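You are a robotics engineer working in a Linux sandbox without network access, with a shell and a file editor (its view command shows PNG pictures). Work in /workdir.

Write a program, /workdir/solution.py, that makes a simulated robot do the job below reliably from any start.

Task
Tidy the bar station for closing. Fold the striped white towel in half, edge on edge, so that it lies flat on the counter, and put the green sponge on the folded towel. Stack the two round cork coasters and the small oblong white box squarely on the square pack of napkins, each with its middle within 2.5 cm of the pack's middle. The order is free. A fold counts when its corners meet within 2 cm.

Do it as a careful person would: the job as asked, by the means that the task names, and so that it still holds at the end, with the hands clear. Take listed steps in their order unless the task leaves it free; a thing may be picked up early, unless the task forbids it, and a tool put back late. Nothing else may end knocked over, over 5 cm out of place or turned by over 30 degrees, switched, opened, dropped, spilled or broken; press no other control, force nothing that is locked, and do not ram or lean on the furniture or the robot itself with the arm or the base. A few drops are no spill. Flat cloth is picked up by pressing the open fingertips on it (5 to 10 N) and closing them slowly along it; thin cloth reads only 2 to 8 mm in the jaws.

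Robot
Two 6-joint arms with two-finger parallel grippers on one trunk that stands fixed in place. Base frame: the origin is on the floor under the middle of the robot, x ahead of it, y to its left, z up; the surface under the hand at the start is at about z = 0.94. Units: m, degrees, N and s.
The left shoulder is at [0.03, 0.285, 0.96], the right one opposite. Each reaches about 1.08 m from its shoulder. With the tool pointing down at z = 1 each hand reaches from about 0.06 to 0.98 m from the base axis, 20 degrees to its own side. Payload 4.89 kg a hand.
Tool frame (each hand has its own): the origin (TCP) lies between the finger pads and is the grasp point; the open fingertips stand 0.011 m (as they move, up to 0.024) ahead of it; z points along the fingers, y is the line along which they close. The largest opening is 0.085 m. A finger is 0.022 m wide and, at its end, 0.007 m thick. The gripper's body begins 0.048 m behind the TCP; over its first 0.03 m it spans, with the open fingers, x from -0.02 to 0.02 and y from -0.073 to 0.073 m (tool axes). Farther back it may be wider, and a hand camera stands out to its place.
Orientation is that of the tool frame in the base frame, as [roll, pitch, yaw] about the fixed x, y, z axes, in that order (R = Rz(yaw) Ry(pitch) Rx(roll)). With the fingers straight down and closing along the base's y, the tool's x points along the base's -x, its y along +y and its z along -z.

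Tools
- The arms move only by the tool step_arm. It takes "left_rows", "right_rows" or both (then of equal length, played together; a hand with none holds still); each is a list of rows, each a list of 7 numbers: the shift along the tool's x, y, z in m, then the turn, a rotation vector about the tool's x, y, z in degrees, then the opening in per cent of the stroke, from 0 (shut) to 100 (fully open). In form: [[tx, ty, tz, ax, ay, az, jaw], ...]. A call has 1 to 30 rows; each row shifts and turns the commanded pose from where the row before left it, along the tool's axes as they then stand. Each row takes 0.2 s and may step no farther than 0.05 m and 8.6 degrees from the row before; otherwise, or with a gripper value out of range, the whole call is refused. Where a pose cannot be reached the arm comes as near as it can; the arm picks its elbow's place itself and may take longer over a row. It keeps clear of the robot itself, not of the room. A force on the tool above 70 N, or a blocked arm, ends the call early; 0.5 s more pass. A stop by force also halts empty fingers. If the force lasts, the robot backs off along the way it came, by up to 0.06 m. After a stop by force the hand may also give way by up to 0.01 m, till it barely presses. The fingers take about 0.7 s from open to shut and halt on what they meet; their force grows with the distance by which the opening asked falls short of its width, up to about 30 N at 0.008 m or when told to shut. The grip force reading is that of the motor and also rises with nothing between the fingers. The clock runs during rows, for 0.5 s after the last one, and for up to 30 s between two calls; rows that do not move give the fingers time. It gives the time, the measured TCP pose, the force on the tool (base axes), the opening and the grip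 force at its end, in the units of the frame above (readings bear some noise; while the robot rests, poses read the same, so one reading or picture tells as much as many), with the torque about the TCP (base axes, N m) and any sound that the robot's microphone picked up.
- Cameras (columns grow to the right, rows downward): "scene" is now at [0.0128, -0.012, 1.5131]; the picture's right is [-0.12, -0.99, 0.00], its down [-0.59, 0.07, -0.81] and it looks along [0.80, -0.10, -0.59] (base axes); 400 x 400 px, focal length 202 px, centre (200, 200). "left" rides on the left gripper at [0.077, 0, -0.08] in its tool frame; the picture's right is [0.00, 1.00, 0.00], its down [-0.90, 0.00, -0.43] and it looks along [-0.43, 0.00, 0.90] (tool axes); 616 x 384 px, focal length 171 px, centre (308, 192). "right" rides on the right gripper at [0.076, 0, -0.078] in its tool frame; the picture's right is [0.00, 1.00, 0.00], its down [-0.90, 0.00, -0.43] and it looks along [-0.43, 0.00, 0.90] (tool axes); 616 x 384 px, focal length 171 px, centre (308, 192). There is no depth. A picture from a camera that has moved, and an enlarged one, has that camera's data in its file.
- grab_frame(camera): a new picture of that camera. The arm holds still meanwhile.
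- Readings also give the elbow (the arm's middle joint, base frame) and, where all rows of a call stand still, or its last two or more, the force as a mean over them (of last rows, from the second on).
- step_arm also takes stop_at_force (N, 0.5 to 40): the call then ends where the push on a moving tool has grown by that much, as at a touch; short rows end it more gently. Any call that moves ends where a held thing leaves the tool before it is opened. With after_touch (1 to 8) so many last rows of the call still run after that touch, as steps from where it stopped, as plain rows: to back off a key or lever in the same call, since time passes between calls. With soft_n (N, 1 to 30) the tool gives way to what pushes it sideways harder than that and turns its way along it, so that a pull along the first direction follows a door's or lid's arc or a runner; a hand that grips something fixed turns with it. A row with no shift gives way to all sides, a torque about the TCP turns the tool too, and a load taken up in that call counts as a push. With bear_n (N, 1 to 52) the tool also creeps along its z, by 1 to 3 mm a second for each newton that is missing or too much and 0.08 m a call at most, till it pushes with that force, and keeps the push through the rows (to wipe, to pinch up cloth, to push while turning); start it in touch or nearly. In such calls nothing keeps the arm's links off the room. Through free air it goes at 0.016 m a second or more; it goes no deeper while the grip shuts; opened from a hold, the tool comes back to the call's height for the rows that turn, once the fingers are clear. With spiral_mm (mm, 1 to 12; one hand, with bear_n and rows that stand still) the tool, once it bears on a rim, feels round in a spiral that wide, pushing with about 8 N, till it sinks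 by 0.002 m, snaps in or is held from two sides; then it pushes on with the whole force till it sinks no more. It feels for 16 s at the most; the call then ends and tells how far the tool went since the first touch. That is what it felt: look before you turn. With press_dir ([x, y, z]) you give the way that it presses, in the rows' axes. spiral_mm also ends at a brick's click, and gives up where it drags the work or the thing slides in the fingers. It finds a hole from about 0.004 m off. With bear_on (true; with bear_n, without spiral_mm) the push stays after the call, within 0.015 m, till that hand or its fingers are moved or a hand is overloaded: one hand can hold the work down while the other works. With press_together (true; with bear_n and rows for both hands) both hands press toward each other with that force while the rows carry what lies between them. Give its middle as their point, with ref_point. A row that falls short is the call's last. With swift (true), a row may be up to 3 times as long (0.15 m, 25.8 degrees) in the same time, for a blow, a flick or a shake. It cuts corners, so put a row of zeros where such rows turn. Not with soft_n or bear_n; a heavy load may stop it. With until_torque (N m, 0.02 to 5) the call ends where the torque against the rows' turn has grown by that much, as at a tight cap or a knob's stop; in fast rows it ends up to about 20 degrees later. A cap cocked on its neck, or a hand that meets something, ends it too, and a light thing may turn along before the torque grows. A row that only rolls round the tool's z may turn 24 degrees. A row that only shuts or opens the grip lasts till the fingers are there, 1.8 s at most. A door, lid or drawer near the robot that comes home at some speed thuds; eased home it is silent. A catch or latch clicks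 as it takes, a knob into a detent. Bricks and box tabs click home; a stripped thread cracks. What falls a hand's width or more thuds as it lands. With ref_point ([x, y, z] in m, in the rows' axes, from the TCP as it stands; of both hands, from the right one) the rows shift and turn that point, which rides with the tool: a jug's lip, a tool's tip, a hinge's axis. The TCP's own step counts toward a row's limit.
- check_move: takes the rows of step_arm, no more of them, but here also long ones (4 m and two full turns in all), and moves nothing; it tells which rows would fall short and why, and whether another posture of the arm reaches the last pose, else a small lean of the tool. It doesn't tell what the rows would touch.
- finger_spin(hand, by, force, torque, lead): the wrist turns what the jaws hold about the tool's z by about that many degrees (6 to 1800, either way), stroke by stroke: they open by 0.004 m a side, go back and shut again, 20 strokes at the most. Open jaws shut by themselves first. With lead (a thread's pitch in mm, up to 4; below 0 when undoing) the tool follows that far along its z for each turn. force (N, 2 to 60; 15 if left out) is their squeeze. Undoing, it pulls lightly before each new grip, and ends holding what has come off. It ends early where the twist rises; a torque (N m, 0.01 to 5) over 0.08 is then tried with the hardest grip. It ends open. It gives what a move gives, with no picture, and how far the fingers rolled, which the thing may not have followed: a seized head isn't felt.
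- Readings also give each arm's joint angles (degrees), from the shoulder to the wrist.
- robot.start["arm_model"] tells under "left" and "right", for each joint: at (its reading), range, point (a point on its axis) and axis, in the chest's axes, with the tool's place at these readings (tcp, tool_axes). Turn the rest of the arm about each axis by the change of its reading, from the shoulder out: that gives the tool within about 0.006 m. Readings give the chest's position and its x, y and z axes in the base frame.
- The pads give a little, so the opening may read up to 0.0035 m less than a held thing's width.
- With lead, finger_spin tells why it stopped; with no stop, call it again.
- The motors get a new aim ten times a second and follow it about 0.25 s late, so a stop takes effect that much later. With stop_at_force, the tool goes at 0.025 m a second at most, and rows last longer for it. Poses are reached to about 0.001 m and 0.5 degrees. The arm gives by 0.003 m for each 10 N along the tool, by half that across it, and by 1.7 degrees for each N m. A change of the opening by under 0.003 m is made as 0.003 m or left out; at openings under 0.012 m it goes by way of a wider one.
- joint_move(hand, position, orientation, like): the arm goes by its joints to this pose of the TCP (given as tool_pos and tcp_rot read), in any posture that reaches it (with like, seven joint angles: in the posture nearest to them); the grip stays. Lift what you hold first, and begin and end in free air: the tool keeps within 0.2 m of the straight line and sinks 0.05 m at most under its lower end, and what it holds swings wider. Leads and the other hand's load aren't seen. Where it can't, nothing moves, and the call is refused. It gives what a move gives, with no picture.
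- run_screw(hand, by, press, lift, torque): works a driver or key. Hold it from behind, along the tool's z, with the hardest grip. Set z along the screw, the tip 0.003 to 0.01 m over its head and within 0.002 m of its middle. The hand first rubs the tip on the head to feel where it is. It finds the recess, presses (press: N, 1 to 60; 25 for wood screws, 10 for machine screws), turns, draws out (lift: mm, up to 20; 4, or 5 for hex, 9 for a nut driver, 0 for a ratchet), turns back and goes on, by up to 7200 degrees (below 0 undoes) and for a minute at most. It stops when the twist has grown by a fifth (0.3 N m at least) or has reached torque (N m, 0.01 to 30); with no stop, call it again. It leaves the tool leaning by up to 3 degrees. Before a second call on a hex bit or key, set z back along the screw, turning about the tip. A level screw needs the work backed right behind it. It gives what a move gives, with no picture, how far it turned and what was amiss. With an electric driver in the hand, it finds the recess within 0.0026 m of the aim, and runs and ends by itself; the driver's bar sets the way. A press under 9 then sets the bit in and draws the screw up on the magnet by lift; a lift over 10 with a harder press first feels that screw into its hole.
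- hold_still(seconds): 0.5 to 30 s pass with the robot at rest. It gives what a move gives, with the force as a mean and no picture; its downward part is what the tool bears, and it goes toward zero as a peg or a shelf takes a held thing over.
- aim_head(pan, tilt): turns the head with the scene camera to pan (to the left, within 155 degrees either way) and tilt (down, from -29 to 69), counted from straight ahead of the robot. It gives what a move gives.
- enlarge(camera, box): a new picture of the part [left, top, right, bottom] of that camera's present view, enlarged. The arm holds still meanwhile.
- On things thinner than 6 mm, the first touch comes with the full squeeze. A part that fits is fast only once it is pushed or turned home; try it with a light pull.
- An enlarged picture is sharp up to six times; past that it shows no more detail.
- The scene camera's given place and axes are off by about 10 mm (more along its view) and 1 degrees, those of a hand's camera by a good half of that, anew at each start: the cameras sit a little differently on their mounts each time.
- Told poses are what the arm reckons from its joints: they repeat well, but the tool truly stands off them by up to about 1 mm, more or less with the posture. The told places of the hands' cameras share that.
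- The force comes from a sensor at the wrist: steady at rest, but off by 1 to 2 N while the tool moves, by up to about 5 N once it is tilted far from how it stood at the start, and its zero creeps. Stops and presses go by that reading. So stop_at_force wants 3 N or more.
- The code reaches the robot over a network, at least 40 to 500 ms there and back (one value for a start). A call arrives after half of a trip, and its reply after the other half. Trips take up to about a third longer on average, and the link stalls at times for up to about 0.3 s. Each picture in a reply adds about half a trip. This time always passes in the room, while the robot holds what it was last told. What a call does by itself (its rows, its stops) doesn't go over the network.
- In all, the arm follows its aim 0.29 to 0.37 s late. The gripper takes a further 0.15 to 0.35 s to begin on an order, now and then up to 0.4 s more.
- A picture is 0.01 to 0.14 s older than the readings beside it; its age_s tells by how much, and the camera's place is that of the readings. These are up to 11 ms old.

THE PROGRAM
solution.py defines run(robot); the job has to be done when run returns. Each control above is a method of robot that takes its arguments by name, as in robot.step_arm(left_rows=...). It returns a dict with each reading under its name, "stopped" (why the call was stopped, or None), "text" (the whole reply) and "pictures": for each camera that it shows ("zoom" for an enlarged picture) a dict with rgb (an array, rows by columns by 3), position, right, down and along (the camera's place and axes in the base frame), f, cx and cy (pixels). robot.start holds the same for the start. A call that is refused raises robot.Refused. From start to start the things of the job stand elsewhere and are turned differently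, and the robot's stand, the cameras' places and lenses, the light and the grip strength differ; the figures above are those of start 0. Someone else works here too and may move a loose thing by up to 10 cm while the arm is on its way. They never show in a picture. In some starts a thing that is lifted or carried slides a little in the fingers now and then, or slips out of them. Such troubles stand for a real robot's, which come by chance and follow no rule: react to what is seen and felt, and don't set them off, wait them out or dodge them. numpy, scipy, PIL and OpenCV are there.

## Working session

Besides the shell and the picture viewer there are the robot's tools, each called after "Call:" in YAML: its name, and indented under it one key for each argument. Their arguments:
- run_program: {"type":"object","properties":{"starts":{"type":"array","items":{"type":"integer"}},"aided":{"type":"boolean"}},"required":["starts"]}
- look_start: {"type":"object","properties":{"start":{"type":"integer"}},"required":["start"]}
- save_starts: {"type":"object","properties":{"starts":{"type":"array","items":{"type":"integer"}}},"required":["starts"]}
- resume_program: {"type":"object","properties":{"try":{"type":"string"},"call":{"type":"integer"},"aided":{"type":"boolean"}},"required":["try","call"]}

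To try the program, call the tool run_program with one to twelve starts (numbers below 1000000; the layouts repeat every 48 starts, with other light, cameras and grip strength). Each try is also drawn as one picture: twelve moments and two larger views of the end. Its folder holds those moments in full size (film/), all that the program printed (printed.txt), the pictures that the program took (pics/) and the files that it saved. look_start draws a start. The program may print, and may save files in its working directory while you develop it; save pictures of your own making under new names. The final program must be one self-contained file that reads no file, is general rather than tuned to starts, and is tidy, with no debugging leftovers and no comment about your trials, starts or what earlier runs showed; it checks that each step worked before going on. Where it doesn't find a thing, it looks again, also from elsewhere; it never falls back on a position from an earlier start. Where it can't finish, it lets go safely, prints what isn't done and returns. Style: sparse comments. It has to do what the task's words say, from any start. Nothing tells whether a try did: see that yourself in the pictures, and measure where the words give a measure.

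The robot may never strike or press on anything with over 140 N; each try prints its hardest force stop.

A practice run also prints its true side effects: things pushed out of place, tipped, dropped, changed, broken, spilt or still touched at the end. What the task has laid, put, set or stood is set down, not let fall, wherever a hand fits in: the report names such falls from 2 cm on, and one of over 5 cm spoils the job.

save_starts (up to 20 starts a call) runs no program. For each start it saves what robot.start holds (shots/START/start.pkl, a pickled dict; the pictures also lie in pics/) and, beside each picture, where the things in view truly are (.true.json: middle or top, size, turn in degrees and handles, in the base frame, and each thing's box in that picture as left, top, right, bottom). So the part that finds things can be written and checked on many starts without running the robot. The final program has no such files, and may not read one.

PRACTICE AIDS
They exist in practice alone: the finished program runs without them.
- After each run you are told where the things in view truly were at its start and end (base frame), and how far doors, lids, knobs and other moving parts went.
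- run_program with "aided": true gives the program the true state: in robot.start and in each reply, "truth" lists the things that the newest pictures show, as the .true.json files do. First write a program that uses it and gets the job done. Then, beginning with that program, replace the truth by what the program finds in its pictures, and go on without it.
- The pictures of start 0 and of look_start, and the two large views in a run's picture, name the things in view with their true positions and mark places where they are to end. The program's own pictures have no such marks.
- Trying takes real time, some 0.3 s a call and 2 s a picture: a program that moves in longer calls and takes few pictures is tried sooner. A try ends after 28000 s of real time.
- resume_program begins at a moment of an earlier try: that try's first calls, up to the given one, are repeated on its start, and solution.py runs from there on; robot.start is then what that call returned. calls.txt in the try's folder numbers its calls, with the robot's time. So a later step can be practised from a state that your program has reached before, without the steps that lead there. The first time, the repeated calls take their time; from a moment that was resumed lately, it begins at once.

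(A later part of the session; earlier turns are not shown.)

Call:
run_program:
  starts: [346,300,299,24,273,106,228,48,73,231,51,92]
  aided: true

```text
start 346: the program ran to its end; ended at 244 s after 102 calls; force stops 0; side effects: none; picture: runs/095_start346/film.png
truly, at the start (base frame, m): bar towel middle [0.956, -0.131, 0.941], its own corners [[0.81, 0.026, 0.941], [0.808, -0.275, 0.941], [1.092, -0.283, 0.941], [1.094, 0.018, 0.943]], 100% lying open; mixing counter top [0.74, 0.7, 0.94], turned -90.0 degrees; coaster middle [0.843, 0.165, 0.943], turned -18.0 degrees; napkin pack middle [0.688, -0.043, 0.96], turned 73.0 degrees; coaster middle [1.015, 0.386, 0.943], turned -85.0 degrees; cocktail pick box middle [0.422, 0.024, 0.955], turned -90.0 degrees; sponge middle [0.672, -0.265, 0.956]; rinser plate middle [0.805, 0.388, 0.963], slid to -0.0 (shut 0.0, open 0.006)
truly, at the end (base frame, m): bar towel middle [0.836, 0.009, 0.942], its own corners [[0.907, 0.164, 0.941], [0.895, -0.138, 0.941], [0.899, -0.145, 0.943], [0.913, 0.156, 0.943]], 52% lying open; coaster middle [0.66, 0.148, 0.943], turned -18.0 degrees; napkin pack middle [0.687, -0.043, 0.96], turned 73.0 degrees; coaster middle [1.015, 0.386, 0.943], turned -85.0 degrees; cocktail pick box middle [0.422, 0.024, 0.955], turned -90.0 degrees; sponge middle [0.672, -0.265, 0.956]; rinser plate middle [0.805, 0.388, 0.963], slid to -0.0 (shut 0.0, open 0.006)
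truly, parts that move: rinser plate slides from 0 (shut) to 6 (open) mm: -0 at the start, -0 to -0 on the way, -0 at the end

start 300: the program ran to its end; ended at 106 s after 56 calls; force stops 0; side effects: none; picture: runs/095_start300/film.png
truly, at the start (base frame, m): bar towel middle [0.544, 0.281, 0.941], its own corners [[0.69, 0.123, 0.941], [0.692, 0.425, 0.941], [0.408, 0.433, 0.941], [0.406, 0.132, 0.943]], 100% lying open; coaster middle [0.553, -0.047, 0.943], turned 4.0 degrees; napkin pack middle [0.825, -0.102, 0.96], turned 29.0 degrees; coaster middle [0.456, -0.201, 0.943], turned 144.0 degrees; cocktail pick box middle [0.833, 0.063, 0.955], turned 90.0 degrees; sponge middle [0.993, 0.404, 0.956]; rinser plate middle [0.695, -0.238, 0.963], slid to -0.0 (shut 0.0, open 0.006); ice block middle [0.64, -0.458, 1.01], turned 85.0 degrees; small shaker tin middle [0.775, -0.475, 1.183], turned 90.0 degrees; shaker tin middle [0.775, -0.475, 1.05], turned 90.0 degrees; cutting board middle [0.579, -0.534, 0.96], turned 92.0 degrees
truly, at the end (base frame, m): bar towel middle [0.491, 0.28, 0.942], its own corners [[0.545, 0.118, 0.943], [0.573, 0.418, 0.943], [0.572, 0.425, 0.941], [0.546, 0.125, 0.941]], 52% lying open; coaster middle [0.553, -0.047, 0.943], turned 4.0 degrees; napkin pack middle [0.825, -0.102, 0.96], turned 29.0 degrees; coaster middle [0.456, -0.201, 0.943], turned 144.0 degrees; cocktail pick box middle [0.833, 0.063, 0.955], turned 90.0 degrees; sponge middle [0.993, 0.404, 0.956]
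truly, parts that move: rinser plate slides from 0 (shut) to 6 (open) mm: -0 at the start, -0 to -0 on the way, -0 at the end

start 299: the program ran to its end; ended at 124 s after 56 calls; force stops 0; side effects: none; picture: runs/095_start299/film.png
truly, at the start (base frame, m): bar towel middle [0.594, 0.231, 0.941], its own corners [[0.74, 0.073, 0.941], [0.742, 0.375, 0.941], [0.458, 0.383, 0.941], [0.456, 0.082, 0.943]], 100% lying open; mixing counter top [0.81, -0.6, 0.94], turned 90.0 degrees; coaster middle [0.571, -0.101, 0.943], turned -53.0 degrees; napkin pack middle [0.706, -0.007, 0.96], turned -169.0 degrees; coaster middle [0.53, -0.259, 0.943], turned 136.0 degrees; cocktail pick box middle [1.053, 0.183, 0.955], turned 90.0 degrees; sponge middle [0.857, 0.233, 0.956]; rinser plate middle [0.745, -0.288, 0.963], slid to -0.0 (shut 0.0, open 0.006)
truly, at the end (base frame, m): bar towel middle [0.545, 0.229, 0.942], its own corners [[0.608, 0.069, 0.943], [0.624, 0.371, 0.943], [0.617, 0.377, 0.941], [0.602, 0.075, 0.941]], 52% lying open; coaster middle [0.571, -0.101, 0.943], turned -53.0 degrees; napkin pack middle [0.706, -0.007, 0.96], turned -169.0 degrees; coaster middle [0.53, -0.259, 0.943], turned 136.0 degrees; cocktail pick box middle [1.053, 0.183, 0.955], turned 90.0 degrees; sponge middle [0.857, 0.233, 0.956]
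truly, parts that move: rinser plate slides from 0 (shut) to 6 (open) mm: -0 at the start, -0 to -0 on the way, -0 at the end

start 24: the program ran to its end; ended at 175 s after 78 calls; force stops 0; side effects: none; picture: runs/095_start24/film.png
truly, at the start (base frame, m): bar towel middle [0.956, -0.131, 0.941], its own corners [[0.81, 0.027, 0.941], [0.808, -0.275, 0.941], [1.092, -0.283, 0.941], [1.094, 0.018, 0.943]], 100% lying open; mixing counter top [0.74, 0.7, 0.94], turned -90.0 degrees; coaster middle [1.018, 0.148, 0.943], turned -144.0 degrees; napkin pack middle [0.73, 0.235, 0.96], turned -23.0 degrees; coaster middle [1.014, 0.371, 0.943], turned 100.0 degrees; cocktail pick box middle [0.435, 0.051, 0.955], turned -90.0 degrees; sponge middle [0.689, -0.13, 0.956]; rinser plate middle [0.805, 0.388, 0.963], slid to -0.0 (shut 0.0, open 0.006); small shaker tin middle [0.725, 0.625, 1.183], turned -90.0 degrees; shaker tin middle [0.725, 0.625, 1.05], turned -90.0 degrees
truly, at the end (base frame, m): bar towel middle [0.766, -0.061, 0.942], its own corners [[0.85, 0.086, 0.941], [0.82, -0.215, 0.941], [0.824, -0.215, 0.943], [0.846, 0.085, 0.945]], 53% lying open; coaster middle [1.018, 0.148, 0.943], turned -144.0 degrees; napkin pack middle [0.73, 0.235, 0.96], turned -23.0 degrees; coaster middle [1.014, 0.371, 0.943], turned 100.0 degrees; cocktail pick box middle [0.435, 0.051, 0.955], turned -90.0 degrees; sponge middle [0.601, -0.059, 0.956]; rinser plate middle [0.805, 0.388, 0.963], slid to -0.0 (shut 0.0, open 0.006)
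truly, parts that move: rinser plate slides from 0 (shut) to 6 (open) mm: -0 at the start, -0 to -0 on the way, -0 at the end

start 273: the program ran to its end; ended at 141 s after 74 calls; force stops 0; side effects: none; picture: runs/095_start273/film.png
truly, at the start (base frame, m): bar towel middle [0.594, 0.181, 0.941], its own corners [[0.74, 0.023, 0.941], [0.742, 0.325, 0.941], [0.458, 0.333, 0.941], [0.456, 0.032, 0.943]], 100% lying open; coaster middle [0.724, -0.037, 0.943], turned 93.0 degrees; napkin pack middle [0.751, -0.168, 0.96], turned 177.0 degrees; coaster middle [0.562, -0.345, 0.943], turned -102.0 degrees; cocktail pick box middle [0.921, -0.104, 0.955], turned 90.0 degrees; sponge middle [1.081, 0.215, 0.956]; rinser plate middle [0.745, -0.338, 0.963], slid to -0.0 (shut 0.0, open 0.006); ice block middle [0.69, -0.558, 1.01], turned 85.0 degrees
truly, at the end (base frame, m): bar towel middle [0.545, 0.186, 0.942], its own corners [[0.601, 0.023, 0.943], [0.63, 0.323, 0.943], [0.625, 0.33, 0.941], [0.597, 0.029, 0.941]], 52% lying open; coaster middle [0.724, -0.037, 0.943], turned 93.0 degrees; napkin pack middle [0.751, -0.168, 0.96], turned 177.0 degrees; coaster middle [0.562, -0.345, 0.943], turned -102.0 degrees; cocktail pick box middle [0.921, -0.104, 0.955], turned 90.0 degrees; sponge middle [1.081, 0.215, 0.956]
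truly, parts that move: rinser plate slides from 0 (shut) to 6 (open) mm: -0 at the start, -0 to -0 on the way, -0 at the end

start 106: the program ran to its end; ended at 175 s after 85 calls; force stops 0; side effects: none; picture: runs/095_start106/film.png
truly, at the start (base frame, m): bar towel middle [0.956, -0.131, 0.941], its own corners [[0.81, 0.026, 0.941], [0.808, -0.275, 0.941], [1.092, -0.283, 0.941], [1.094, 0.018, 0.943]], 100% lying open; mixing counter top [0.74, 0.7, 0.94], turned -90.0 degrees; coaster middle [0.843, 0.165, 0.943], turned -18.0 degrees; napkin pack middle [0.688, -0.043, 0.96], turned 73.0 degrees; coaster middle [1.015, 0.386, 0.943], turned -85.0 degrees; cocktail pick box middle [0.422, 0.024, 0.955], turned -90.0 degrees; sponge middle [0.672, -0.265, 0.956]
truly, at the end (base frame, m): bar towel middle [0.823, 0.025, 0.943], its own corners [[0.882, 0.186, 0.941], [0.877, -0.116, 0.941], [0.887, -0.136, 0.941], [0.913, 0.165, 0.943]], 56% lying open; coaster middle [0.659, 0.15, 0.943], turned -17.0 degrees; napkin pack middle [0.675, -0.042, 0.96], turned 71.0 degrees; coaster middle [1.015, 0.386, 0.943], turned -85.0 degrees; cocktail pick box middle [0.422, 0.024, 0.955], turned -90.0 degrees; sponge middle [0.672, -0.265, 0.956]; rinser plate middle [0.805, 0.388, 0.963], slid to -0.0 (shut 0.0, open 0.006)
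truly, parts that move: rinser plate slides from 0 (shut) to 6 (open) mm: -0 at the start, -0 to -0 on the way, -0 at the end

start 228: the program ran to its end; ended at 128 s after 57 calls; force stops 0; side effects: none; picture: runs/095_start228/film.png
truly, at the start (base frame, m): bar towel middle [0.544, 0.231, 0.941], its own corners [[0.69, 0.073, 0.941], [0.692, 0.375, 0.941], [0.408, 0.383, 0.941], [0.406, 0.082, 0.943]], 100% lying open; mixing counter top [0.76, -0.6, 0.94], turned 90.0 degrees; coaster middle [0.554, -0.171, 0.943], turned 112.0 degrees; napkin pack middle [0.902, -0.09, 0.96], turned 157.0 degrees; coaster middle [0.439, -0.34, 0.943], turned -177.0 degrees; cocktail pick box middle [0.881, 0.103, 0.955], turned 90.0 degrees; sponge middle [0.956, 0.255, 0.956]; rinser plate middle [0.695, -0.288, 0.963], slid to -0.0 (shut 0.0, open 0.006); ice block middle [0.64, -0.508, 1.01], turned 85.0 degrees; small shaker tin middle [0.775, -0.525, 1.183], turned 90.0 degrees; shaker tin middle [0.775, -0.525, 1.05], turned 90.0 degrees; cutting board middle [0.579, -0.584, 0.96], turned 92.0 degrees
truly, at the end (base frame, m): bar towel middle [0.497, 0.244, 0.942], its own corners [[0.546, 0.08, 0.943], [0.588, 0.379, 0.943], [0.581, 0.383, 0.941], [0.539, 0.085, 0.941]], 50% lying open; coaster middle [0.554, -0.171, 0.943], turned 112.0 degrees; napkin pack middle [0.902, -0.09, 0.96], turned 157.0 degrees; coaster middle [0.439, -0.34, 0.943], turned -177.0 degrees; cocktail pick box middle [0.881, 0.103, 0.955], turned 90.0 degrees; sponge middle [0.956, 0.255, 0.956]
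truly, parts that move: rinser plate slides from 0 (shut) to 6 (open) mm: -0 at the start, -0 to -0 on the way, -0 at the end

start 48: the program ran to its end; ended at 142 s after 69 calls; force stops 0; side effects: none; picture: runs/095_start48/film.png
truly, at the start (base frame, m): bar towel middle [0.956, -0.131, 0.941], its own corners [[0.81, 0.027, 0.941], [0.808, -0.275, 0.941], [1.092, -0.283, 0.941], [1.094, 0.018, 0.943]], 100% lying open; mixing counter top [0.74, 0.7, 0.94], turned -90.0 degrees; coaster middle [1.065, 0.153, 0.943], turned 76.0 degrees; napkin pack middle [0.558, 0.174, 0.96], turned -180.0 degrees; coaster middle [1.055, 0.328, 0.943], turned -45.0 degrees; cocktail pick box middle [0.57, 0.008, 0.955], turned -90.0 degrees; sponge middle [0.449, -0.214, 0.956]
truly, at the end (base frame, m): bar towel middle [0.764, -0.066, 0.942], its own corners [[0.853, 0.081, 0.941], [0.815, -0.219, 0.941], [0.811, -0.224, 0.943], [0.852, 0.075, 0.945]], 53% lying open; coaster middle [1.065, 0.153, 0.943], turned 76.0 degrees; napkin pack middle [0.558, 0.174, 0.96], turned -180.0 degrees; coaster middle [1.055, 0.328, 0.943], turned -45.0 degrees; cocktail pick box middle [0.57, 0.008, 0.955], turned -90.0 degrees; sponge middle [0.449, -0.214, 0.956]; rinser plate middle [0.805, 0.388, 0.963], slid to -0.0 (shut 0.0, open 0.006)
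truly, parts that move: rinser plate slides from 0 (shut) to 6 (open) mm: -0 at the start, -0 to -0 on the way, -0 at the end

start 73: the program ran to its end; ended at 188 s after 78 calls; force stops 0; side effects: none; picture: runs/095_start73/film.png
truly, at the start (base frame, m): bar towel middle [0.956, -0.131, 0.941], its own corners [[0.81, 0.027, 0.941], [0.808, -0.275, 0.941], [1.092, -0.283, 0.941], [1.094, 0.018, 0.943]], 100% lying open; mixing counter top [0.74, 0.7, 0.94], turned -90.0 degrees; coaster middle [1.063, 0.113, 0.943], turned 19.0 degrees; napkin pack middle [0.822, 0.092, 0.96], turned 65.0 degrees; coaster middle [0.969, 0.262, 0.943], turned 137.0 degrees; cocktail pick box middle [0.421, 0.054, 0.955], turned -90.0 degrees; sponge middle [0.693, 0.049, 0.956]; small shaker tin middle [0.725, 0.625, 1.183], turned -90.0 degrees; rinser plate middle [0.805, 0.388, 0.963], slid to -0.0 (shut 0.0, open 0.006)
truly, at the end (base frame, m): bar towel middle [0.739, -0.115, 0.942], its own corners [[0.826, 0.031, 0.941], [0.791, -0.269, 0.941], [0.794, -0.268, 0.943], [0.819, 0.032, 0.945]], 52% lying open; coaster middle [1.063, 0.113, 0.943], turned 19.0 degrees; napkin pack middle [0.822, 0.092, 0.96], turned 65.0 degrees; coaster middle [0.969, 0.262, 0.943], turned 137.0 degrees; cocktail pick box middle [0.421, 0.054, 0.955], turned -90.0 degrees; sponge middle [0.691, 0.119, 0.956]; rinser plate middle [0.805, 0.388, 0.963], slid to -0.0 (shut 0.0, open 0.006)
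truly, parts that move: rinser plate slides from 0 (shut) to 6 (open) mm: -0 at the start, -0 to -0 on the way, -0 at the end

start 231: the program ran to its end; ended at 145 s after 68 calls; force stops 0; side effects: none; picture: runs/095_start231/film.png
truly, at the start (base frame, m): bar towel middle [0.956, -0.131, 0.941], its own corners [[0.81, 0.026, 0.941], [0.808, -0.275, 0.941], [1.092, -0.283, 0.941], [1.094, 0.018, 0.943]], 100% lying open; mixing counter top [0.74, 0.7, 0.94], turned -90.0 degrees; coaster middle [0.901, 0.165, 0.943], turned 3.0 degrees; napkin pack middle [0.718, 0.151, 0.96], turned -111.0 degrees; coaster middle [1.06, 0.327, 0.943], turned 112.0 degrees; cocktail pick box middle [0.424, 0.021, 0.955], turned -90.0 degrees; sponge middle [0.56, 0.006, 0.956]; rinser plate middle [0.805, 0.388, 0.963], slid to -0.0 (shut 0.0, open 0.006); small shaker tin middle [0.725, 0.625, 1.183], turned -90.0 degrees; shaker tin middle [0.725, 0.625, 1.05], turned -90.0 degrees
truly, at the end (base frame, m): bar towel middle [0.765, -0.067, 0.942], its own corners [[0.84, 0.086, 0.941], [0.819, -0.216, 0.941], [0.822, -0.224, 0.943], [0.852, 0.076, 0.943]], 53% lying open; coaster middle [0.901, 0.165, 0.943], turned 3.0 degrees; napkin pack middle [0.718, 0.151, 0.96], turned -111.0 degrees; coaster middle [1.06, 0.327, 0.943], turned 112.0 degrees; cocktail pick box middle [0.424, 0.021, 0.955], turned -90.0 degrees; sponge middle [0.56, 0.006, 0.956]; rinser plate middle [0.805, 0.388, 0.963], slid to -0.0 (shut 0.0, open 0.006)
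truly, parts that move: rinser plate slides from 0 (shut) to 6 (open) mm: -0 at the start, -0 to -0 on the way, -0 at the end

start 51: the program ran to its end; ended at 116 s after 56 calls; force stops 0; side effects: none; picture: runs/095_start51/film.png
truly, at the start (base frame, m): bar towel middle [0.544, 0.131, 0.941], its own corners [[0.69, -0.027, 0.941], [0.692, 0.275, 0.941], [0.408, 0.283, 0.941], [0.406, -0.018, 0.943]], 100% lying open; mixing counter top [0.76, -0.7, 0.94], turned 90.0 degrees; coaster middle [0.594, -0.196, 0.943], turned -92.0 degrees; napkin pack middle [0.731, -0.099, 0.96], turned 138.0 degrees; coaster middle [0.542, -0.389, 0.943], turned 117.0 degrees; cocktail pick box middle [1.012, -0.031, 0.955], turned 90.0 degrees; sponge middle [0.78, 0.108, 0.956]; rinser plate middle [0.695, -0.388, 0.963], slid to -0.0 (shut 0.0, open 0.006); ice block middle [0.64, -0.608, 1.01], turned 85.0 degrees
truly, at the end (base frame, m): bar towel middle [0.494, 0.132, 0.942], its own corners [[0.562, -0.025, 0.943], [0.568, 0.276, 0.943], [0.565, 0.28, 0.941], [0.555, -0.022, 0.941]], 51% lying open; coaster middle [0.594, -0.196, 0.943], turned -92.0 degrees; napkin pack middle [0.731, -0.099, 0.96], turned 138.0 degrees; coaster middle [0.542, -0.389, 0.943], turned 117.0 degrees; cocktail pick box middle [1.012, -0.031, 0.955], turned 90.0 degrees; sponge middle [0.78, 0.108, 0.956]
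truly, parts that move: rinser plate slides from 0 (shut) to 6 (open) mm: -0 at the start, -0 to -0 on the way, -0 at the end

start 92: the program ran to its end; ended at 143 s after 69 calls; force stops 0; side effects: none; picture: runs/095_start92/film.png
truly, at the start (base frame, m): bar towel middle [0.956, -0.131, 0.941], its own corners [[0.81, 0.027, 0.941], [0.808, -0.275, 0.941], [1.092, -0.283, 0.941], [1.094, 0.018, 0.943]], 100% lying open; mixing counter top [0.74, 0.7, 0.94], turned -90.0 degrees; coaster middle [0.975, 0.198, 0.943], turned 74.0 degrees; napkin pack middle [0.597, 0.015, 0.96], turned 163.0 degrees; coaster middle [1.018, 0.36, 0.943], turned 104.0 degrees; cocktail pick box middle [0.446, 0.021, 0.955], turned -90.0 degrees; sponge middle [0.648, -0.21, 0.956]; rinser plate middle [0.805, 0.388, 0.963], slid to -0.0 (shut 0.0, open 0.006)
truly, at the end (base frame, m): bar towel middle [0.764, -0.066, 0.942], its own corners [[0.84, 0.085, 0.941], [0.821, -0.216, 0.941], [0.825, -0.22, 0.943], [0.843, 0.081, 0.944]], 53% lying open; coaster middle [0.975, 0.198, 0.943], turned 74.0 degrees; napkin pack middle [0.597, 0.015, 0.96], turned 163.0 degrees; coaster middle [1.018, 0.36, 0.943], turned 104.0 degrees; cocktail pick box middle [0.446, 0.021, 0.955], turned -90.0 degrees; sponge middle [0.64, -0.213, 0.956]; rinser plate middle [0.805, 0.388, 0.963], slid to -0.0 (shut 0.0, open 0.006)
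truly, parts that move: rinser plate slides from 0 (shut) to 6 (open) mm: -0 at the start, -0 to -0 on the way, -0 at the end
```

```bash
cd /workdir/dev; python3 ana13.py 095 | sed 's/  */ /g; s/\[ /[/g'
```

```text
095_start106 d1 l10 sides [283 284] 0.943 aim [-26 7 4 8] pinched [-27 6 2 6] w [2.4 2.4] imb 19
095_start106 d1 l10 sides [273 282] 0.95 aim [-8 -1 1 -2] pinched [0 -9 0 -8] w [2.8 2.4] imb 6 taut 1.5mm 1.8N lay 29/6 final [33 -18 37 12 -19 22] top 0.959
095_start228 d0 l0 sides [284 284] 0.943 aim [-20 9 12 8] pinched [-23 8 7 7] w [2.1 2.3] imb 21
095_start228 d0 l0 sides [268 269] 0.955 aim [-4 0 7 -1] pinched [6 -1 11 -2] w [2.7 3.6] imb 5 taut 3.0mm 1.9N lay 22/9 final [7 -3 8 8 -4 9] top 0.957
095_start231 d1 l0 sides [284 284] 0.943 aim [-25 6 1 6] pinched [-24 5 2 5] w [2.4 2. ] imb 19
095_start231 d1 l0 sides [273 281] 0.95 aim [-7 -4 -2 -3] pinched [-5 -3 1 -3] w [2.7 2. ] imb 2 taut 1.5mm 1.7N lay 22/6 final [13 -9 16 4 -8 9] top 0.956
095_start24 d1 l0 sides [284 284] 0.943 aim [-27 7 1 7] pinched [-27 7 5 7] w [1.9 1.9] imb 18
095_start24 d1 l0 sides [281 281] 0.946 aim [-8 -1 3 0] pinched [-9 1 5 1] w [1.9 1.9] imb 5 taut 1.5mm 1.6N lay 22/6 final [-4 -1 6 4 0 4] top 0.95
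095_start273 d0 l0 sides [284 284] 0.943 aim [-22 -2 -12 -3] pinched [-20 -2 -13 -2] w [2. 2.4] imb 22
095_start273 d0 l0 sides [266 283] 0.955 aim [-7 0 2 -2] pinched [-5 -8 -11 -8] w [2.4 5.6] imb 44
095_start273 d0 l0 sides [278 280] 0.948 aim [-9 -2 1 -2] pinched [-3 -2 5 -3] w [3.6 2.4] imb 6 taut 1.5mm 1.3N lay 22/8 final [6 -6 9 5 -6 7] top 0.956
095_start299 d0 l0 sides [284 284] 0.943 aim [-7 9 25 8] pinched [-3 7 25 6] w [2.4 2.4] imb 17
095_start299 d0 l0 sides [270 282] 0.951 aim [-6 0 4 -1] pinched [0 -4 5 -3] w [2.4 2.4] imb 1 taut 1.5mm 1.8N lay 22/8 final [7 -6 9 6 -6 9] top 0.952
095_start300 d0 l0 sides [284 284] 0.943 aim [-24 8 6 7] pinched [-21 7 7 7] w [1.9 2.9] imb 19
095_start300 d0 l0 sides [267 283] 0.95 aim [-8 0 4 -1] pinched [-5 -4 -3 -6] w [2.4 3.1] imb 6 taut 1.5mm 2.7N lay 22/8 final [1 -7 7 -1 -7 7] top 0.955
095_start346 d1 l10 sides [283 283] 0.943 aim [-23 7 3 6] pinched [-23 6 4 7] w [2.4 2.4] imb 19
095_start346 d1 l15 sides [273 281] 0.95 aim [-5 -2 2 -1] pinched [-18 3 3 4] w [2.4 2.4] imb 16
095_start346 d1 l5 sides [269 282] 0.954 aim [-6 -2 2 -2] pinched [-12 -1 2 0] w [4.8 2.4] imb 9 taut 0.0mm 0.0N lay 29/9 final [7 -7 10 5 -7 8] top 0.959
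095_start48 d1 l0 sides [284 284] 0.943 aim [-6 -12 -19 -11] pinched [-5 -11 -19 -11] w [2.8 2. ] imb 14
095_start48 d1 l0 sides [271 271] 0.953 aim [-8 -2 -2 -2] pinched [-5 -6 -8 -6] w [2.8 2.4] imb 5 taut 3.0mm 2.3N lay 22/6 final [0 -6 7 -3 -5 7] top 0.95
095_start51 d0 l0 sides [284 284] 0.943 aim [-23 8 6 7] pinched [-21 7 8 6] w [2. 3.5] imb 21
095_start51 d0 l0 sides [274 282] 0.948 aim [-7 -1 5 0] pinched [-5 -2 5 -2] w [2.9 2.9] imb 5 taut 1.5mm 2.4N lay 22/8 final [3 -4 5 7 -3 8] top 0.957
095_start73 d1 l0 sides [284 284] 0.943 aim [-25 6 1 6] pinched [-27 7 3 7] w [2.4 2. ] imb 20
095_start73 d1 l0 sides [267 283] 0.953 aim [-10 -1 -1 0] pinched [-16 2 2 3] w [2.4 2. ] imb 11 taut 1.5mm 1.4N lay 22/6 final [-7 0 8 3 1 4] top 0.95
095_start92 d1 l0 sides [283 284] 0.943 aim [12 -11 1 -11] pinched [13 -11 3 -10] w [2.3 2.3] imb 15
095_start92 d1 l0 sides [276 281] 0.948 aim [-5 -3 1 -3] pinched [-5 -3 1 -3] w [2.3 2.3] imb 2 taut 3.0mm 3.7N lay 22/6 final [3 -4 6 4 -4 6] top 0.952
```

```bash
cd /workdir/dev; ls; cat build.sh; wc -l p*.py; cat p3_plan.py
```

```text
a.txt
ana10.py
ana11.py
ana12.py
ana13.py
ana14.py
ana15.py
ana9.py
base.py
build.sh
cal0.pkl
cal10.pkl
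cal16.pkl
cal23.pkl
cal25.pkl
cal3.pkl
cal30.pkl
cal33.pkl
cal36.pkl
cal46.pkl
cal5.pkl
cal8.pkl
dbg.py
e1.py
e2.py
e3.py
e4.py
e5.py
e6.py
ed.py
flat.py
flat2.py
foldstat.py
holds.pkl
inj.py
inj2.py
kin.py
latstat.py
lib.py
mont.py
old
others.py
others2.py
p1_core.py
p1_old.txt
p2_old.txt
p2_vision.py
p3_plan.py
p4_rig.py
p5_job.py
rep.py
stack.pkl
stop1.py
t1.py
t10.py
t11.py
t12.py
t13.py
t14.py
t15.py
t16.py
t17.py
t18.py
t19.py
t2.py
t20.py
t21.py
t22.py
t23.py
t24.py
t25.py
t26.py
t27.py
t28.py
t29.py
t3.py
t30.py
t31.py
t32.py
t33.py
t34.py
t35.py
t36.py
t37.py
t38.py
t39.py
t4.py
t40.py
t5.py
t6.py
t7.py
t8.py
t9.py
tile.py
towelcases.pkl
truth.py
tw_a.pkl
tw_b.pkl
wb.pkl
x1.py
x10.py
x11.py
x12.py
x13.py
x14.py
x15.py
x16.py
x17.py
x18.py
x19.py
x2.py
x20.py
x21.py
x22.py
x23.py
x3.py
x4.py
x5.py
x6.py
x7.py
x8.py
x9.py
x_base.py
#!/bin/bash
cd /workdir/dev; cat p1_core.py p2_vision.py p3_plan.py p4_rig.py p5_job.py "$@" > ../solution.py; python3 -m py_compile ../solution.py && wc -l ../solution.py
  227 p1_core.py
  306 p2_vision.py
  328 p3_plan.py
  133 p4_rig.py
  524 p5_job.py
 1518 total


# ---------------------------------------------------------------- planning

FAIR, DEAR = 4.0, 8.0
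PUSH_GAP = 0.006
PINCH_JAW, PINCH_INSET = 44, 0.023
# The hanging towel's way down, as (draw toward the robot, height of the fingertips).
LAY = ((0, 0.145), (0.005, 0.135), (0.08, 0.105), (0.137, 0.06), (0.18, 0.012))
TIP = np.array([0, 0, tip_length(0)])
SHUT_FINGERS = finger_edges(0, np.arange(0, 0.045, 0.001))


def standing(R, jaw, anchor, xy, z):
    """The pose that has the tool point `anchor` over xy and its lowest fingertip at z."""
    return Pose(at(xy - (R @ anchor)[:2], z - (finger_edges(jaw) @ R[2]).min()), R, jaw)


def beside(thing, R, way, foot_gap):
    """Shut fingers that just meet the thing's side when they move along `way` toward its middle."""
    height = SHUT_FINGERS @ R[2]
    points = SHUT_FINGERS[height < height.min() + thing.top - thing.foot - foot_gap]
    ahead = points @ R[:2].T @ way
    lead = np.average(points, axis=0, weights=np.maximum(ahead - ahead.max() + 0.002, 0))
    ray = thing.xy - np.arange(0.02, 0.07, 0.0005)[:, None] * way
    rim = ray[np.abs(thing.outside(ray)).argmin()]
    return standing(R, 0, lead, rim - way * (ahead.max() - lead @ R[:2].T @ way), thing.foot + foot_gap)


def rim_holds(coaster):
    """Ways to clamp a coaster between the shut fingers of both hands, each with its cost."""
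    for axis, lean in itertools.product(range(30, 151, 10), (0, 8, 15, 21, 26, 31, 36, 41)):
        line = heading(axis)
        hold = {}
        for hand in HANDS:
            way = -SIDE[hand] * line
            hold[hand] = beside(coaster, rotation(at(-lean * line)) @ attitude(bearing(way), 2.5 * way), way, 0.0005)
        yield lean / 80 + ((axis - 90) / 60) ** 2, hold


def side_holds(thing):
    """Ways to grip a block across its width with one hand, each with its cost."""
    jaw = 100 * (thing.size[1] - (0.015 if thing.kind == "sponge" else 0)) / STROKE
    anchor = np.array([0, 0, tip_length(jaw) - 0.01])
    for hand, flip, skew, lean, offset in itertools.product(HANDS, (0, 180), (0, 9, -9, 18, -18),
                                                            (0, 12, -12, 22, -22, 30, -30, 37, -37, 43, -43, 48, -48),
                                                            (0, 0.012, 0.022)):
        line = heading(thing.yaw + skew)
        xy = thing.xy - np.copysign(offset, lean) * heading(thing.yaw)
        pose = standing(attitude(thing.yaw + skew + flip, lean * line), jaw, anchor, xy, thing.foot + 0.005)
        yield (lean / 60) ** 2 + (skew / 22) ** 2 + (offset / 0.03) ** 2 + abs(lean) / 200, {hand: pose}


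def aligned(thing, hold):
    """The block as it lies once the jaws have squared it."""
    yaw = yaw_and_lean(next(iter(hold.values())).R)[0]
    return replace(thing, yaw=thing.yaw + wrap(yaw - thing.yaw, 180))


def loosened(hold, gap=0.009):
    """The hold as it stands before it takes the thing."""
    if len(hold) == 1:
        return with_jaw(hold, 100)
    line = unit(at(hold["left"].p - hold["right"].p))
    return {hand: pose.shifted(SIDE[hand] * gap * line) for hand, pose in hold.items()}


def swept(corners, shift):
    """Points on the edge of a quadrangle at some stages of a shift."""
    rim = np.vstack([np.linspace(a, b, 30) for a, b in zip(corners, np.roll(corners, 1, axis=0))])
    return rim + np.linspace(0, 1, 8)[:, None, None] * shift


class Scene:
    """What stands on the counter, and plans that keep within reach and clear of it."""

    def __init__(self, arms, things, clutter):
        self.arms, self.things, self.barred = arms, things, []
        self.room = (ndimage.distance_transform_edt(~clutter) - ndimage.distance_transform_edt(clutter)) * AREA.step
        rims = np.rint(AREA.index(np.vstack([thing.outline()[0] for thing in things.values()]))).astype(np.int32)
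        known = cv2.fillConvexPoly(np.zeros(clutter.shape, np.uint8), cv2.convexHull(rims[:, ::-1].copy()), 1)
        self.inside = (ndimage.distance_transform_edt(known) - ndimage.distance_transform_edt(1 - known)) * AREA.step

    def others(self, *names):
        return [thing for name, thing in self.things.items() if name not in names]

    def obstacles(self, name, thing):
        """The other things, but for those on which the thing lies."""
        return [other for other in self.others(name) if other.top > thing.foot + 0.002 or other.outside(thing.xy) > 0]

    def cost(self, hold, others):
        """How awkward the poses are: infinite out of reach or in a collision, high close to clutter."""
        total = 2.5 * sum(alike(hold, failed) for failed in self.barred)
        for hand, pose in hold.items():
            slack, roll, (*_, elbow) = self.arms[hand].solve(pose)
            if slack < 0.005 or abs(roll) > 171 or self.arms[hand].solve(pose.back(0.03))[0] < 0.002:
                return np.inf
            total += 0.4 * np.exp(-slack / 0.015) + 0.3 * (roll / 170) ** 2
            total += 100 * max(min(0.33 - SIDE[hand] * elbow[1], -0.03 - elbow[0]), 0)
        balls = [self.arms[hand].spheres(pose) for hand, pose in hold.items()]
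        gaps = []
        if len(balls) == 2:
            (a, ra), (b, rb) = balls
            gaps.append((np.linalg.norm(a[:, None] - b, axis=-1) - ra[:, None] - rb).min())
        for pose, (centres, radii) in zip(hold.values(), balls):
            gaps.append((centres[:, 2] - radii).min() - COUNTER)
            skin = pose.place(np.vstack([finger_edges(pose.jaw, (0, 0.01, 0.02)), *gripper_parts(pose.jaw)]))
            points, size = np.vstack([skin, centres]), np.concatenate([np.zeros(len(skin)), radii])
            gaps += [(np.maximum(thing.outside(points), points[:, 2] - thing.top) - size).min() for thing in others]
            clutter = (np.maximum(AREA.read(self.room, points), points[:, 2] - COUNTER - 0.045) - size).min()
            total += np.logaddexp(0, (0.006 - clutter) / 0.003) / 2
            # Clutter may be tall, so the arm keeps over the part of the counter that the job takes up.
            astray = np.minimum(-AREA.read(self.inside, centres), 0.2 - 3 * AREA.read(self.room, centres))
            total += 70 * max(astray.max() - 0.05, 0) ** 2
        return np.inf if min(gaps) < 0.002 else total + np.exp(-np.array(gaps) / 0.004).sum()

    def carrier(self, name, goals, base=(), thing=None):
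        """A function that gives, for a place of the thing, the cheapest (cost, hold, goal) to bring it to a goal."""
        thing = thing or self.things[name]
        others = self.obstacles(name, thing)
        holds = sorted((rim_holds if thing.kind == "coaster" else side_holds)(thing), key=lambda option: option[0])
        beyond, endings = self.others(name, *base), {}

        def ending(hold):
            gripped = thing if thing.kind == "coaster" else aligned(thing, hold)
            options = [(np.inf, None)]
            for price, goal in goals:
                turn = self.turn(hold, gripped, goal)
                price += (turn / 150) ** 2
                if price < min(option[0] for option in options):
                    goal = replace(goal, yaw=gripped.yaw + turn)
                    options.append((price + self.cost(loosened(carried(hold, gripped, goal)), beyond), goal))
            return min(options, key=lambda option: option[0])

        def plan(xy, limit=DEAR):
            best = limit, None, None
            for k, (price, hold) in enumerate(holds):
                if price >= best[0]:
                    break
                if price + endings.get(k, (0,))[0] >= best[0]:
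                    continue
                there = shifted(hold, at(xy - thing.xy))
                price += self.cost(loosened(there), others)
                if price < best[0] and np.isfinite(self.cost(there, ())):
                    if k not in endings:
                        endings[k] = ending(hold)
                    if price + endings[k][0] < best[0]:
                        best = price + endings[k][0], there, endings[k][1]
            return best if best[1] else None

        return plan

    def turn(self, hold, thing, goal):
        """The turn from the thing's yaw to the goal's that stays within the range of the last joint."""
        turn = wrap(goal.yaw - thing.yaw)
        if len(hold) == 2:
            return turn
        (hand, pose), = hold.items()
        roll = self.arms[hand].solve(carried(hold, thing, goal)[hand])[1] - self.arms[hand].solve(pose)[1]
        return roll + wrap(turn - roll)

    def clearance(self, points, others):
        """Free distance round points on the counter."""
        return np.min([AREA.read(self.room, points)] + [thing.outside(points) for thing in others], axis=0)

    def spots(self, name):
        """Free places on the known counter, nearest to the middle of the reach first."""
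        points = AREA.xy[::10, ::10].reshape(-1, 2)
        free = np.minimum(self.clearance(points, self.others(name)), AREA.read(self.inside, points) + 0.03)
        keep = free > self.things[name].radius + 0.01
        return points[keep][np.argsort(np.linalg.norm(points[keep] - (0.72, 0), axis=1) - 3 * np.minimum(free[keep], 0.1))]

    def pusher(self, name, xy, way, length):
        """The cheapest (cost, hold) that pushes the thing from xy along `way`."""
        thing, others, best = replace(self.things[name], xy=xy), self.others(name), (DEAR, None)
        for lean, aside, hand in itertools.product((0, 15, 25, 33, 39, 44, 48), (0, 25, -25, 45, -45), HANDS):
            arm, price = self.arms[hand], (lean / 50) ** 2 + (aside / 100) ** 2
            slant = lean * spin(aside) @ arm.outward(xy)
            probe = standing(attitude(0, slant), 0, TIP, xy - 0.04 * way, COUNTER)
            if price >= best[0] or (aside and not lean) or arm.solve(probe)[0] < 0:
                continue
            for quarter in (90, 270, 0, 180):
                hold = {hand: beside(thing, attitude(bearing(way) + quarter, slant), way, 0.001 if thing.kind == "coaster" else 0.006)}
                worst = price + 0.1 * (quarter % 180 == 0)
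                for distance in (-PUSH_GAP, length):
                    worst += self.cost(shifted(hold, at(distance * way)), others) / 2 if worst < best[0] else 0
                if worst < best[0] and arm.spheres(hold[hand])[0][0, 2] > thing.top + 0.03:
                    best = worst, hold
        return best

    def push_plan(self, name, plan):
        """The first of the cheapest pushes after which `plan` finds a way: (hold, way, length), or None."""
        thing, others = self.things[name], self.others(name)
        near = sorted(self.spots(name), key=lambda xy: norm(xy - thing.xy))
        havens = np.array(list(itertools.islice((xy for xy in near if plan(xy, FAIR / 2)), 6)))
        queue, seen, ticket = [], set(), itertools.count()

        def add(spent, xy, first, move=None):
            rest = 45 * np.linalg.norm(havens - xy, axis=1).min()
            heapq.heappush(queue, (spent + rest, next(ticket), spent, xy, first, move))

        if len(havens):
            add(0, thing.xy, None)
        while queue and len(seen) < 60:
            *_, spent, xy, first, move = heapq.heappop(queue)
            cell = tuple(np.rint(xy / 0.015))
            if cell in seen:
                continue
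            if move:
                price, hold = self.pusher(name, *move)
                if hold:
                    add(spent + price, xy, first or (hold, *move[1:]))
                continue
            seen.add(cell)
            if first and plan(xy, FAIR):
                return first
            for way, length in itertools.product(heading(np.arange(0, 360, 15)).T, (0.035, 0.06, 0.09)):
                track = xy + np.linspace(0, length, 6)[:, None] * way
                free = self.clearance(track, others) - thing.half[0], AREA.read(self.inside, track) - thing.half[1] + 0.025
                if all(f.min() >= min(0.008, f[0] - 0.003) for f in free):
                    add(spent + 1, track[-1], first, (xy, way, length))
        return None

    def relay(self, name, goals, base):
        """A carry to a free place from which the thing can be brought to a goal: (cost, hold, goal), or None."""
        thing = self.things[name]
        if not self.carrier(name, [(0, thing)], base)(thing.xy):
            return None
        for xy, yaw in itertools.product(self.spots(name)[:24:4], (0, 30, -30, 90)):
            halt = replace(thing, xy=xy, yaw=yaw, foot=COUNTER)
            if self.carrier(name, goals, base, halt)(xy, FAIR):
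                if found := self.carrier(name, [(0, halt), (0, replace(halt, yaw=yaw + 180))])(thing.xy):
                    return found
        return None

    def raised(self, hold, thing, others):
        """The hold lifted just so far that the hands and the thing in them pass over what stands near."""
        balls = [self.arms[hand].spheres(pose) for hand, pose in hold.items()]
        rim = thing.outline(3)[0]
        points = np.vstack([np.column_stack([rim, np.full(len(rim), thing.foot)])]
                           + [pose.place(np.vstack(gripper_parts(pose.jaw))) for pose in hold.values()]
                           + [centres - UP * radii[:, None] for centres, radii in balls])
        ridges = [(other.top + 0.013, other.outside(points)) for other in others]
        ridges.append((COUNTER + 0.05, AREA.read(self.room, points)))
        lift = max((top - 0.5 * np.maximum(distance - 0.03, 0) - points[:, 2]).max() for top, distance in ridges)
        return shifted(hold, UP * max(lift, COUNTER + 0.024 - thing.foot))

    def middle_line(self, corners):
        """The places of the two pinches on the towel's line of folding, and the direction across that line."""
        spans = [(a + b - c - d) / 2 for a, b, c, d in (np.roll(corners, k, axis=0) for k in (0, 1))]
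        depth, width = sorted(spans, key=lambda span: abs(unit(span)[1]))
        line = unit(unit(width) * np.sign(width[1]) + 2 * spin(90) @ unit(depth) * np.sign(depth[0]))
        across, reach = spin(-90) @ line, norm(width) / 2 - PINCH_INSET
        return {hand: corners.mean(axis=0) + SIDE[hand] * reach * line for hand in HANDS}, across

    def strain(self, corners):
        """How far the towel's middle lies beyond the easy reach of upright fingers."""
        poses = {hand: standing(attitude(0), 0, TIP, xy, COUNTER) for hand, xy in self.middle_line(corners)[0].items()}
        return max(0.03 - min(self.arms[hand].solve(pose)[0] for hand, pose in poses.items()), 0)

    def pulls(self, corners, others):
        """The shifts that ease the strain and keep the towel clear of the others, best first."""
        across, now = self.middle_line(corners)[1], self.strain(corners)
        inward = -np.sign(corners[:, 1].mean()) * spin(90) @ across
        shifts = [aside * inward - back * across for back in np.arange(0, 0.2, 0.01) for aside in np.arange(0, 0.15, 0.01)]
        scored = [(self.strain(corners + shift) + 0.05 * norm(shift), shift) for shift in shifts if now > 0.012]
        for strain, shift in sorted(scored, key=lambda option: option[0]):
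            if strain > now - 0.012:
                break
            free = self.clearance(swept(corners, shift), others).min(axis=1)
            if free.min() >= min(0.01, free[0]):
                yield shift

    def hindrance(self, corners):
        """A loose thing that keeps the towel from being drawn within reach, and goals for it out of the way, or None."""
        free, best = (next(self.pulls(corners, others), np.zeros(2)) for others in (self.others("towel"), [self.things["pack"]]))
        if self.strain(corners + free) < max(self.strain(corners + best) + 0.006, 0.018):
            return None
        track = swept(corners, best).reshape(-1, 2)
        name = min((name for name in self.things if name not in ("towel", "pack")), key=lambda n: self.things[n].outside(track).min())
        thing = self.things[name]
        spots = [xy for xy in self.spots(name) if np.linalg.norm(track - xy, axis=1).min() > thing.radius + 0.03]
        return name, [(2 * norm(xy - thing.xy), replace(thing, xy=xy)) for xy in spots[:12]]

    def pull_plan(self, corners):
        """A drag by the near hem that brings the towel's middle within easy reach: (hold, shift), or None."""
        across = self.middle_line(corners)[1]
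        line, others = spin(90) @ across, self.others("towel")
        hem = sorted(sorted(corners, key=lambda xy: xy @ across)[:2], key=lambda xy: -xy @ line)
        for shift in self.pulls(corners, others):
            hold = {}
            for hand, corner in zip(HANDS, hem):
                xy, yaw = corner + 0.03 * across - SIDE[hand] * 0.04 * line, bearing(-SIDE[hand] * line)
                poses = [standing(attitude(yaw, lean * self.arms[hand].outward(xy)), 0, TIP, xy, COUNTER) for lean in range(0, 40, 5)]
                hold[hand] = next((pose for pose in poses if self.arms[hand].solve(pose)[0] > 0.012), poses[-1])
            if self.cost(hold, others) + self.cost(shifted(hold, at(shift)), others) < DEAR:
                return hold, shift
        return None

    def pinch_plan(self, corners):
        """Poses that pinch the towel at both ends of its middle line, as upright as the reach allows."""
        places, across = self.middle_line(corners)
        hold = {}
        for hand, xy in places.items():
            options = []
            for skew, lean in itertools.product(range(0, 61, 10), range(0, 41, 5)):
                yaw = bearing(across) - SIDE[hand] * (90 - skew)
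                pose = standing(attitude(yaw, lean * heading(yaw)), PINCH_JAW + 0.25 * lean, TIP, xy, COUNTER)
                options.append((skew / 40 + lean / 40 + self.cost({hand: pose}, self.others("towel")), pose))
            hold[hand] = min(options, key=lambda option: option[0])[1]
        if not np.isfinite(self.cost(hold, self.others("towel"))):
            raise Trouble("the towel is out of reach")
        return hold

    def lay_plan(self, corners):
        """The holds by which the pinched towel is raised till it hangs double and is drawn down toward the robot."""
        places, across = self.middle_line(corners)
        options = []
        for lean, ahead in itertools.product((22, 29, 36, 12), (0.085, 0.06, 0.03, -0.01)):
            way = [{hand: standing(attitude(bearing(across) - SIDE[hand] * 90, lean * across), 0, TIP,
                                   xy + (ahead - draw) * across, COUNTER + height)
                    for hand, xy in places.items()} for draw, height in LAY]
            price = abs(lean - 22) / 20 + np.interp(ahead, (-0.01, 0.06, 0.085), (5, 0.2, 0))
            options.append((price + sum(self.cost(way[k], self.others("towel")) for k in (0, -1)), way))
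        price, way = min(options, key=lambda option: option[0])
        if not np.isfinite(price):
            raise Trouble("there is no room to lay the towel down")
        return way
```

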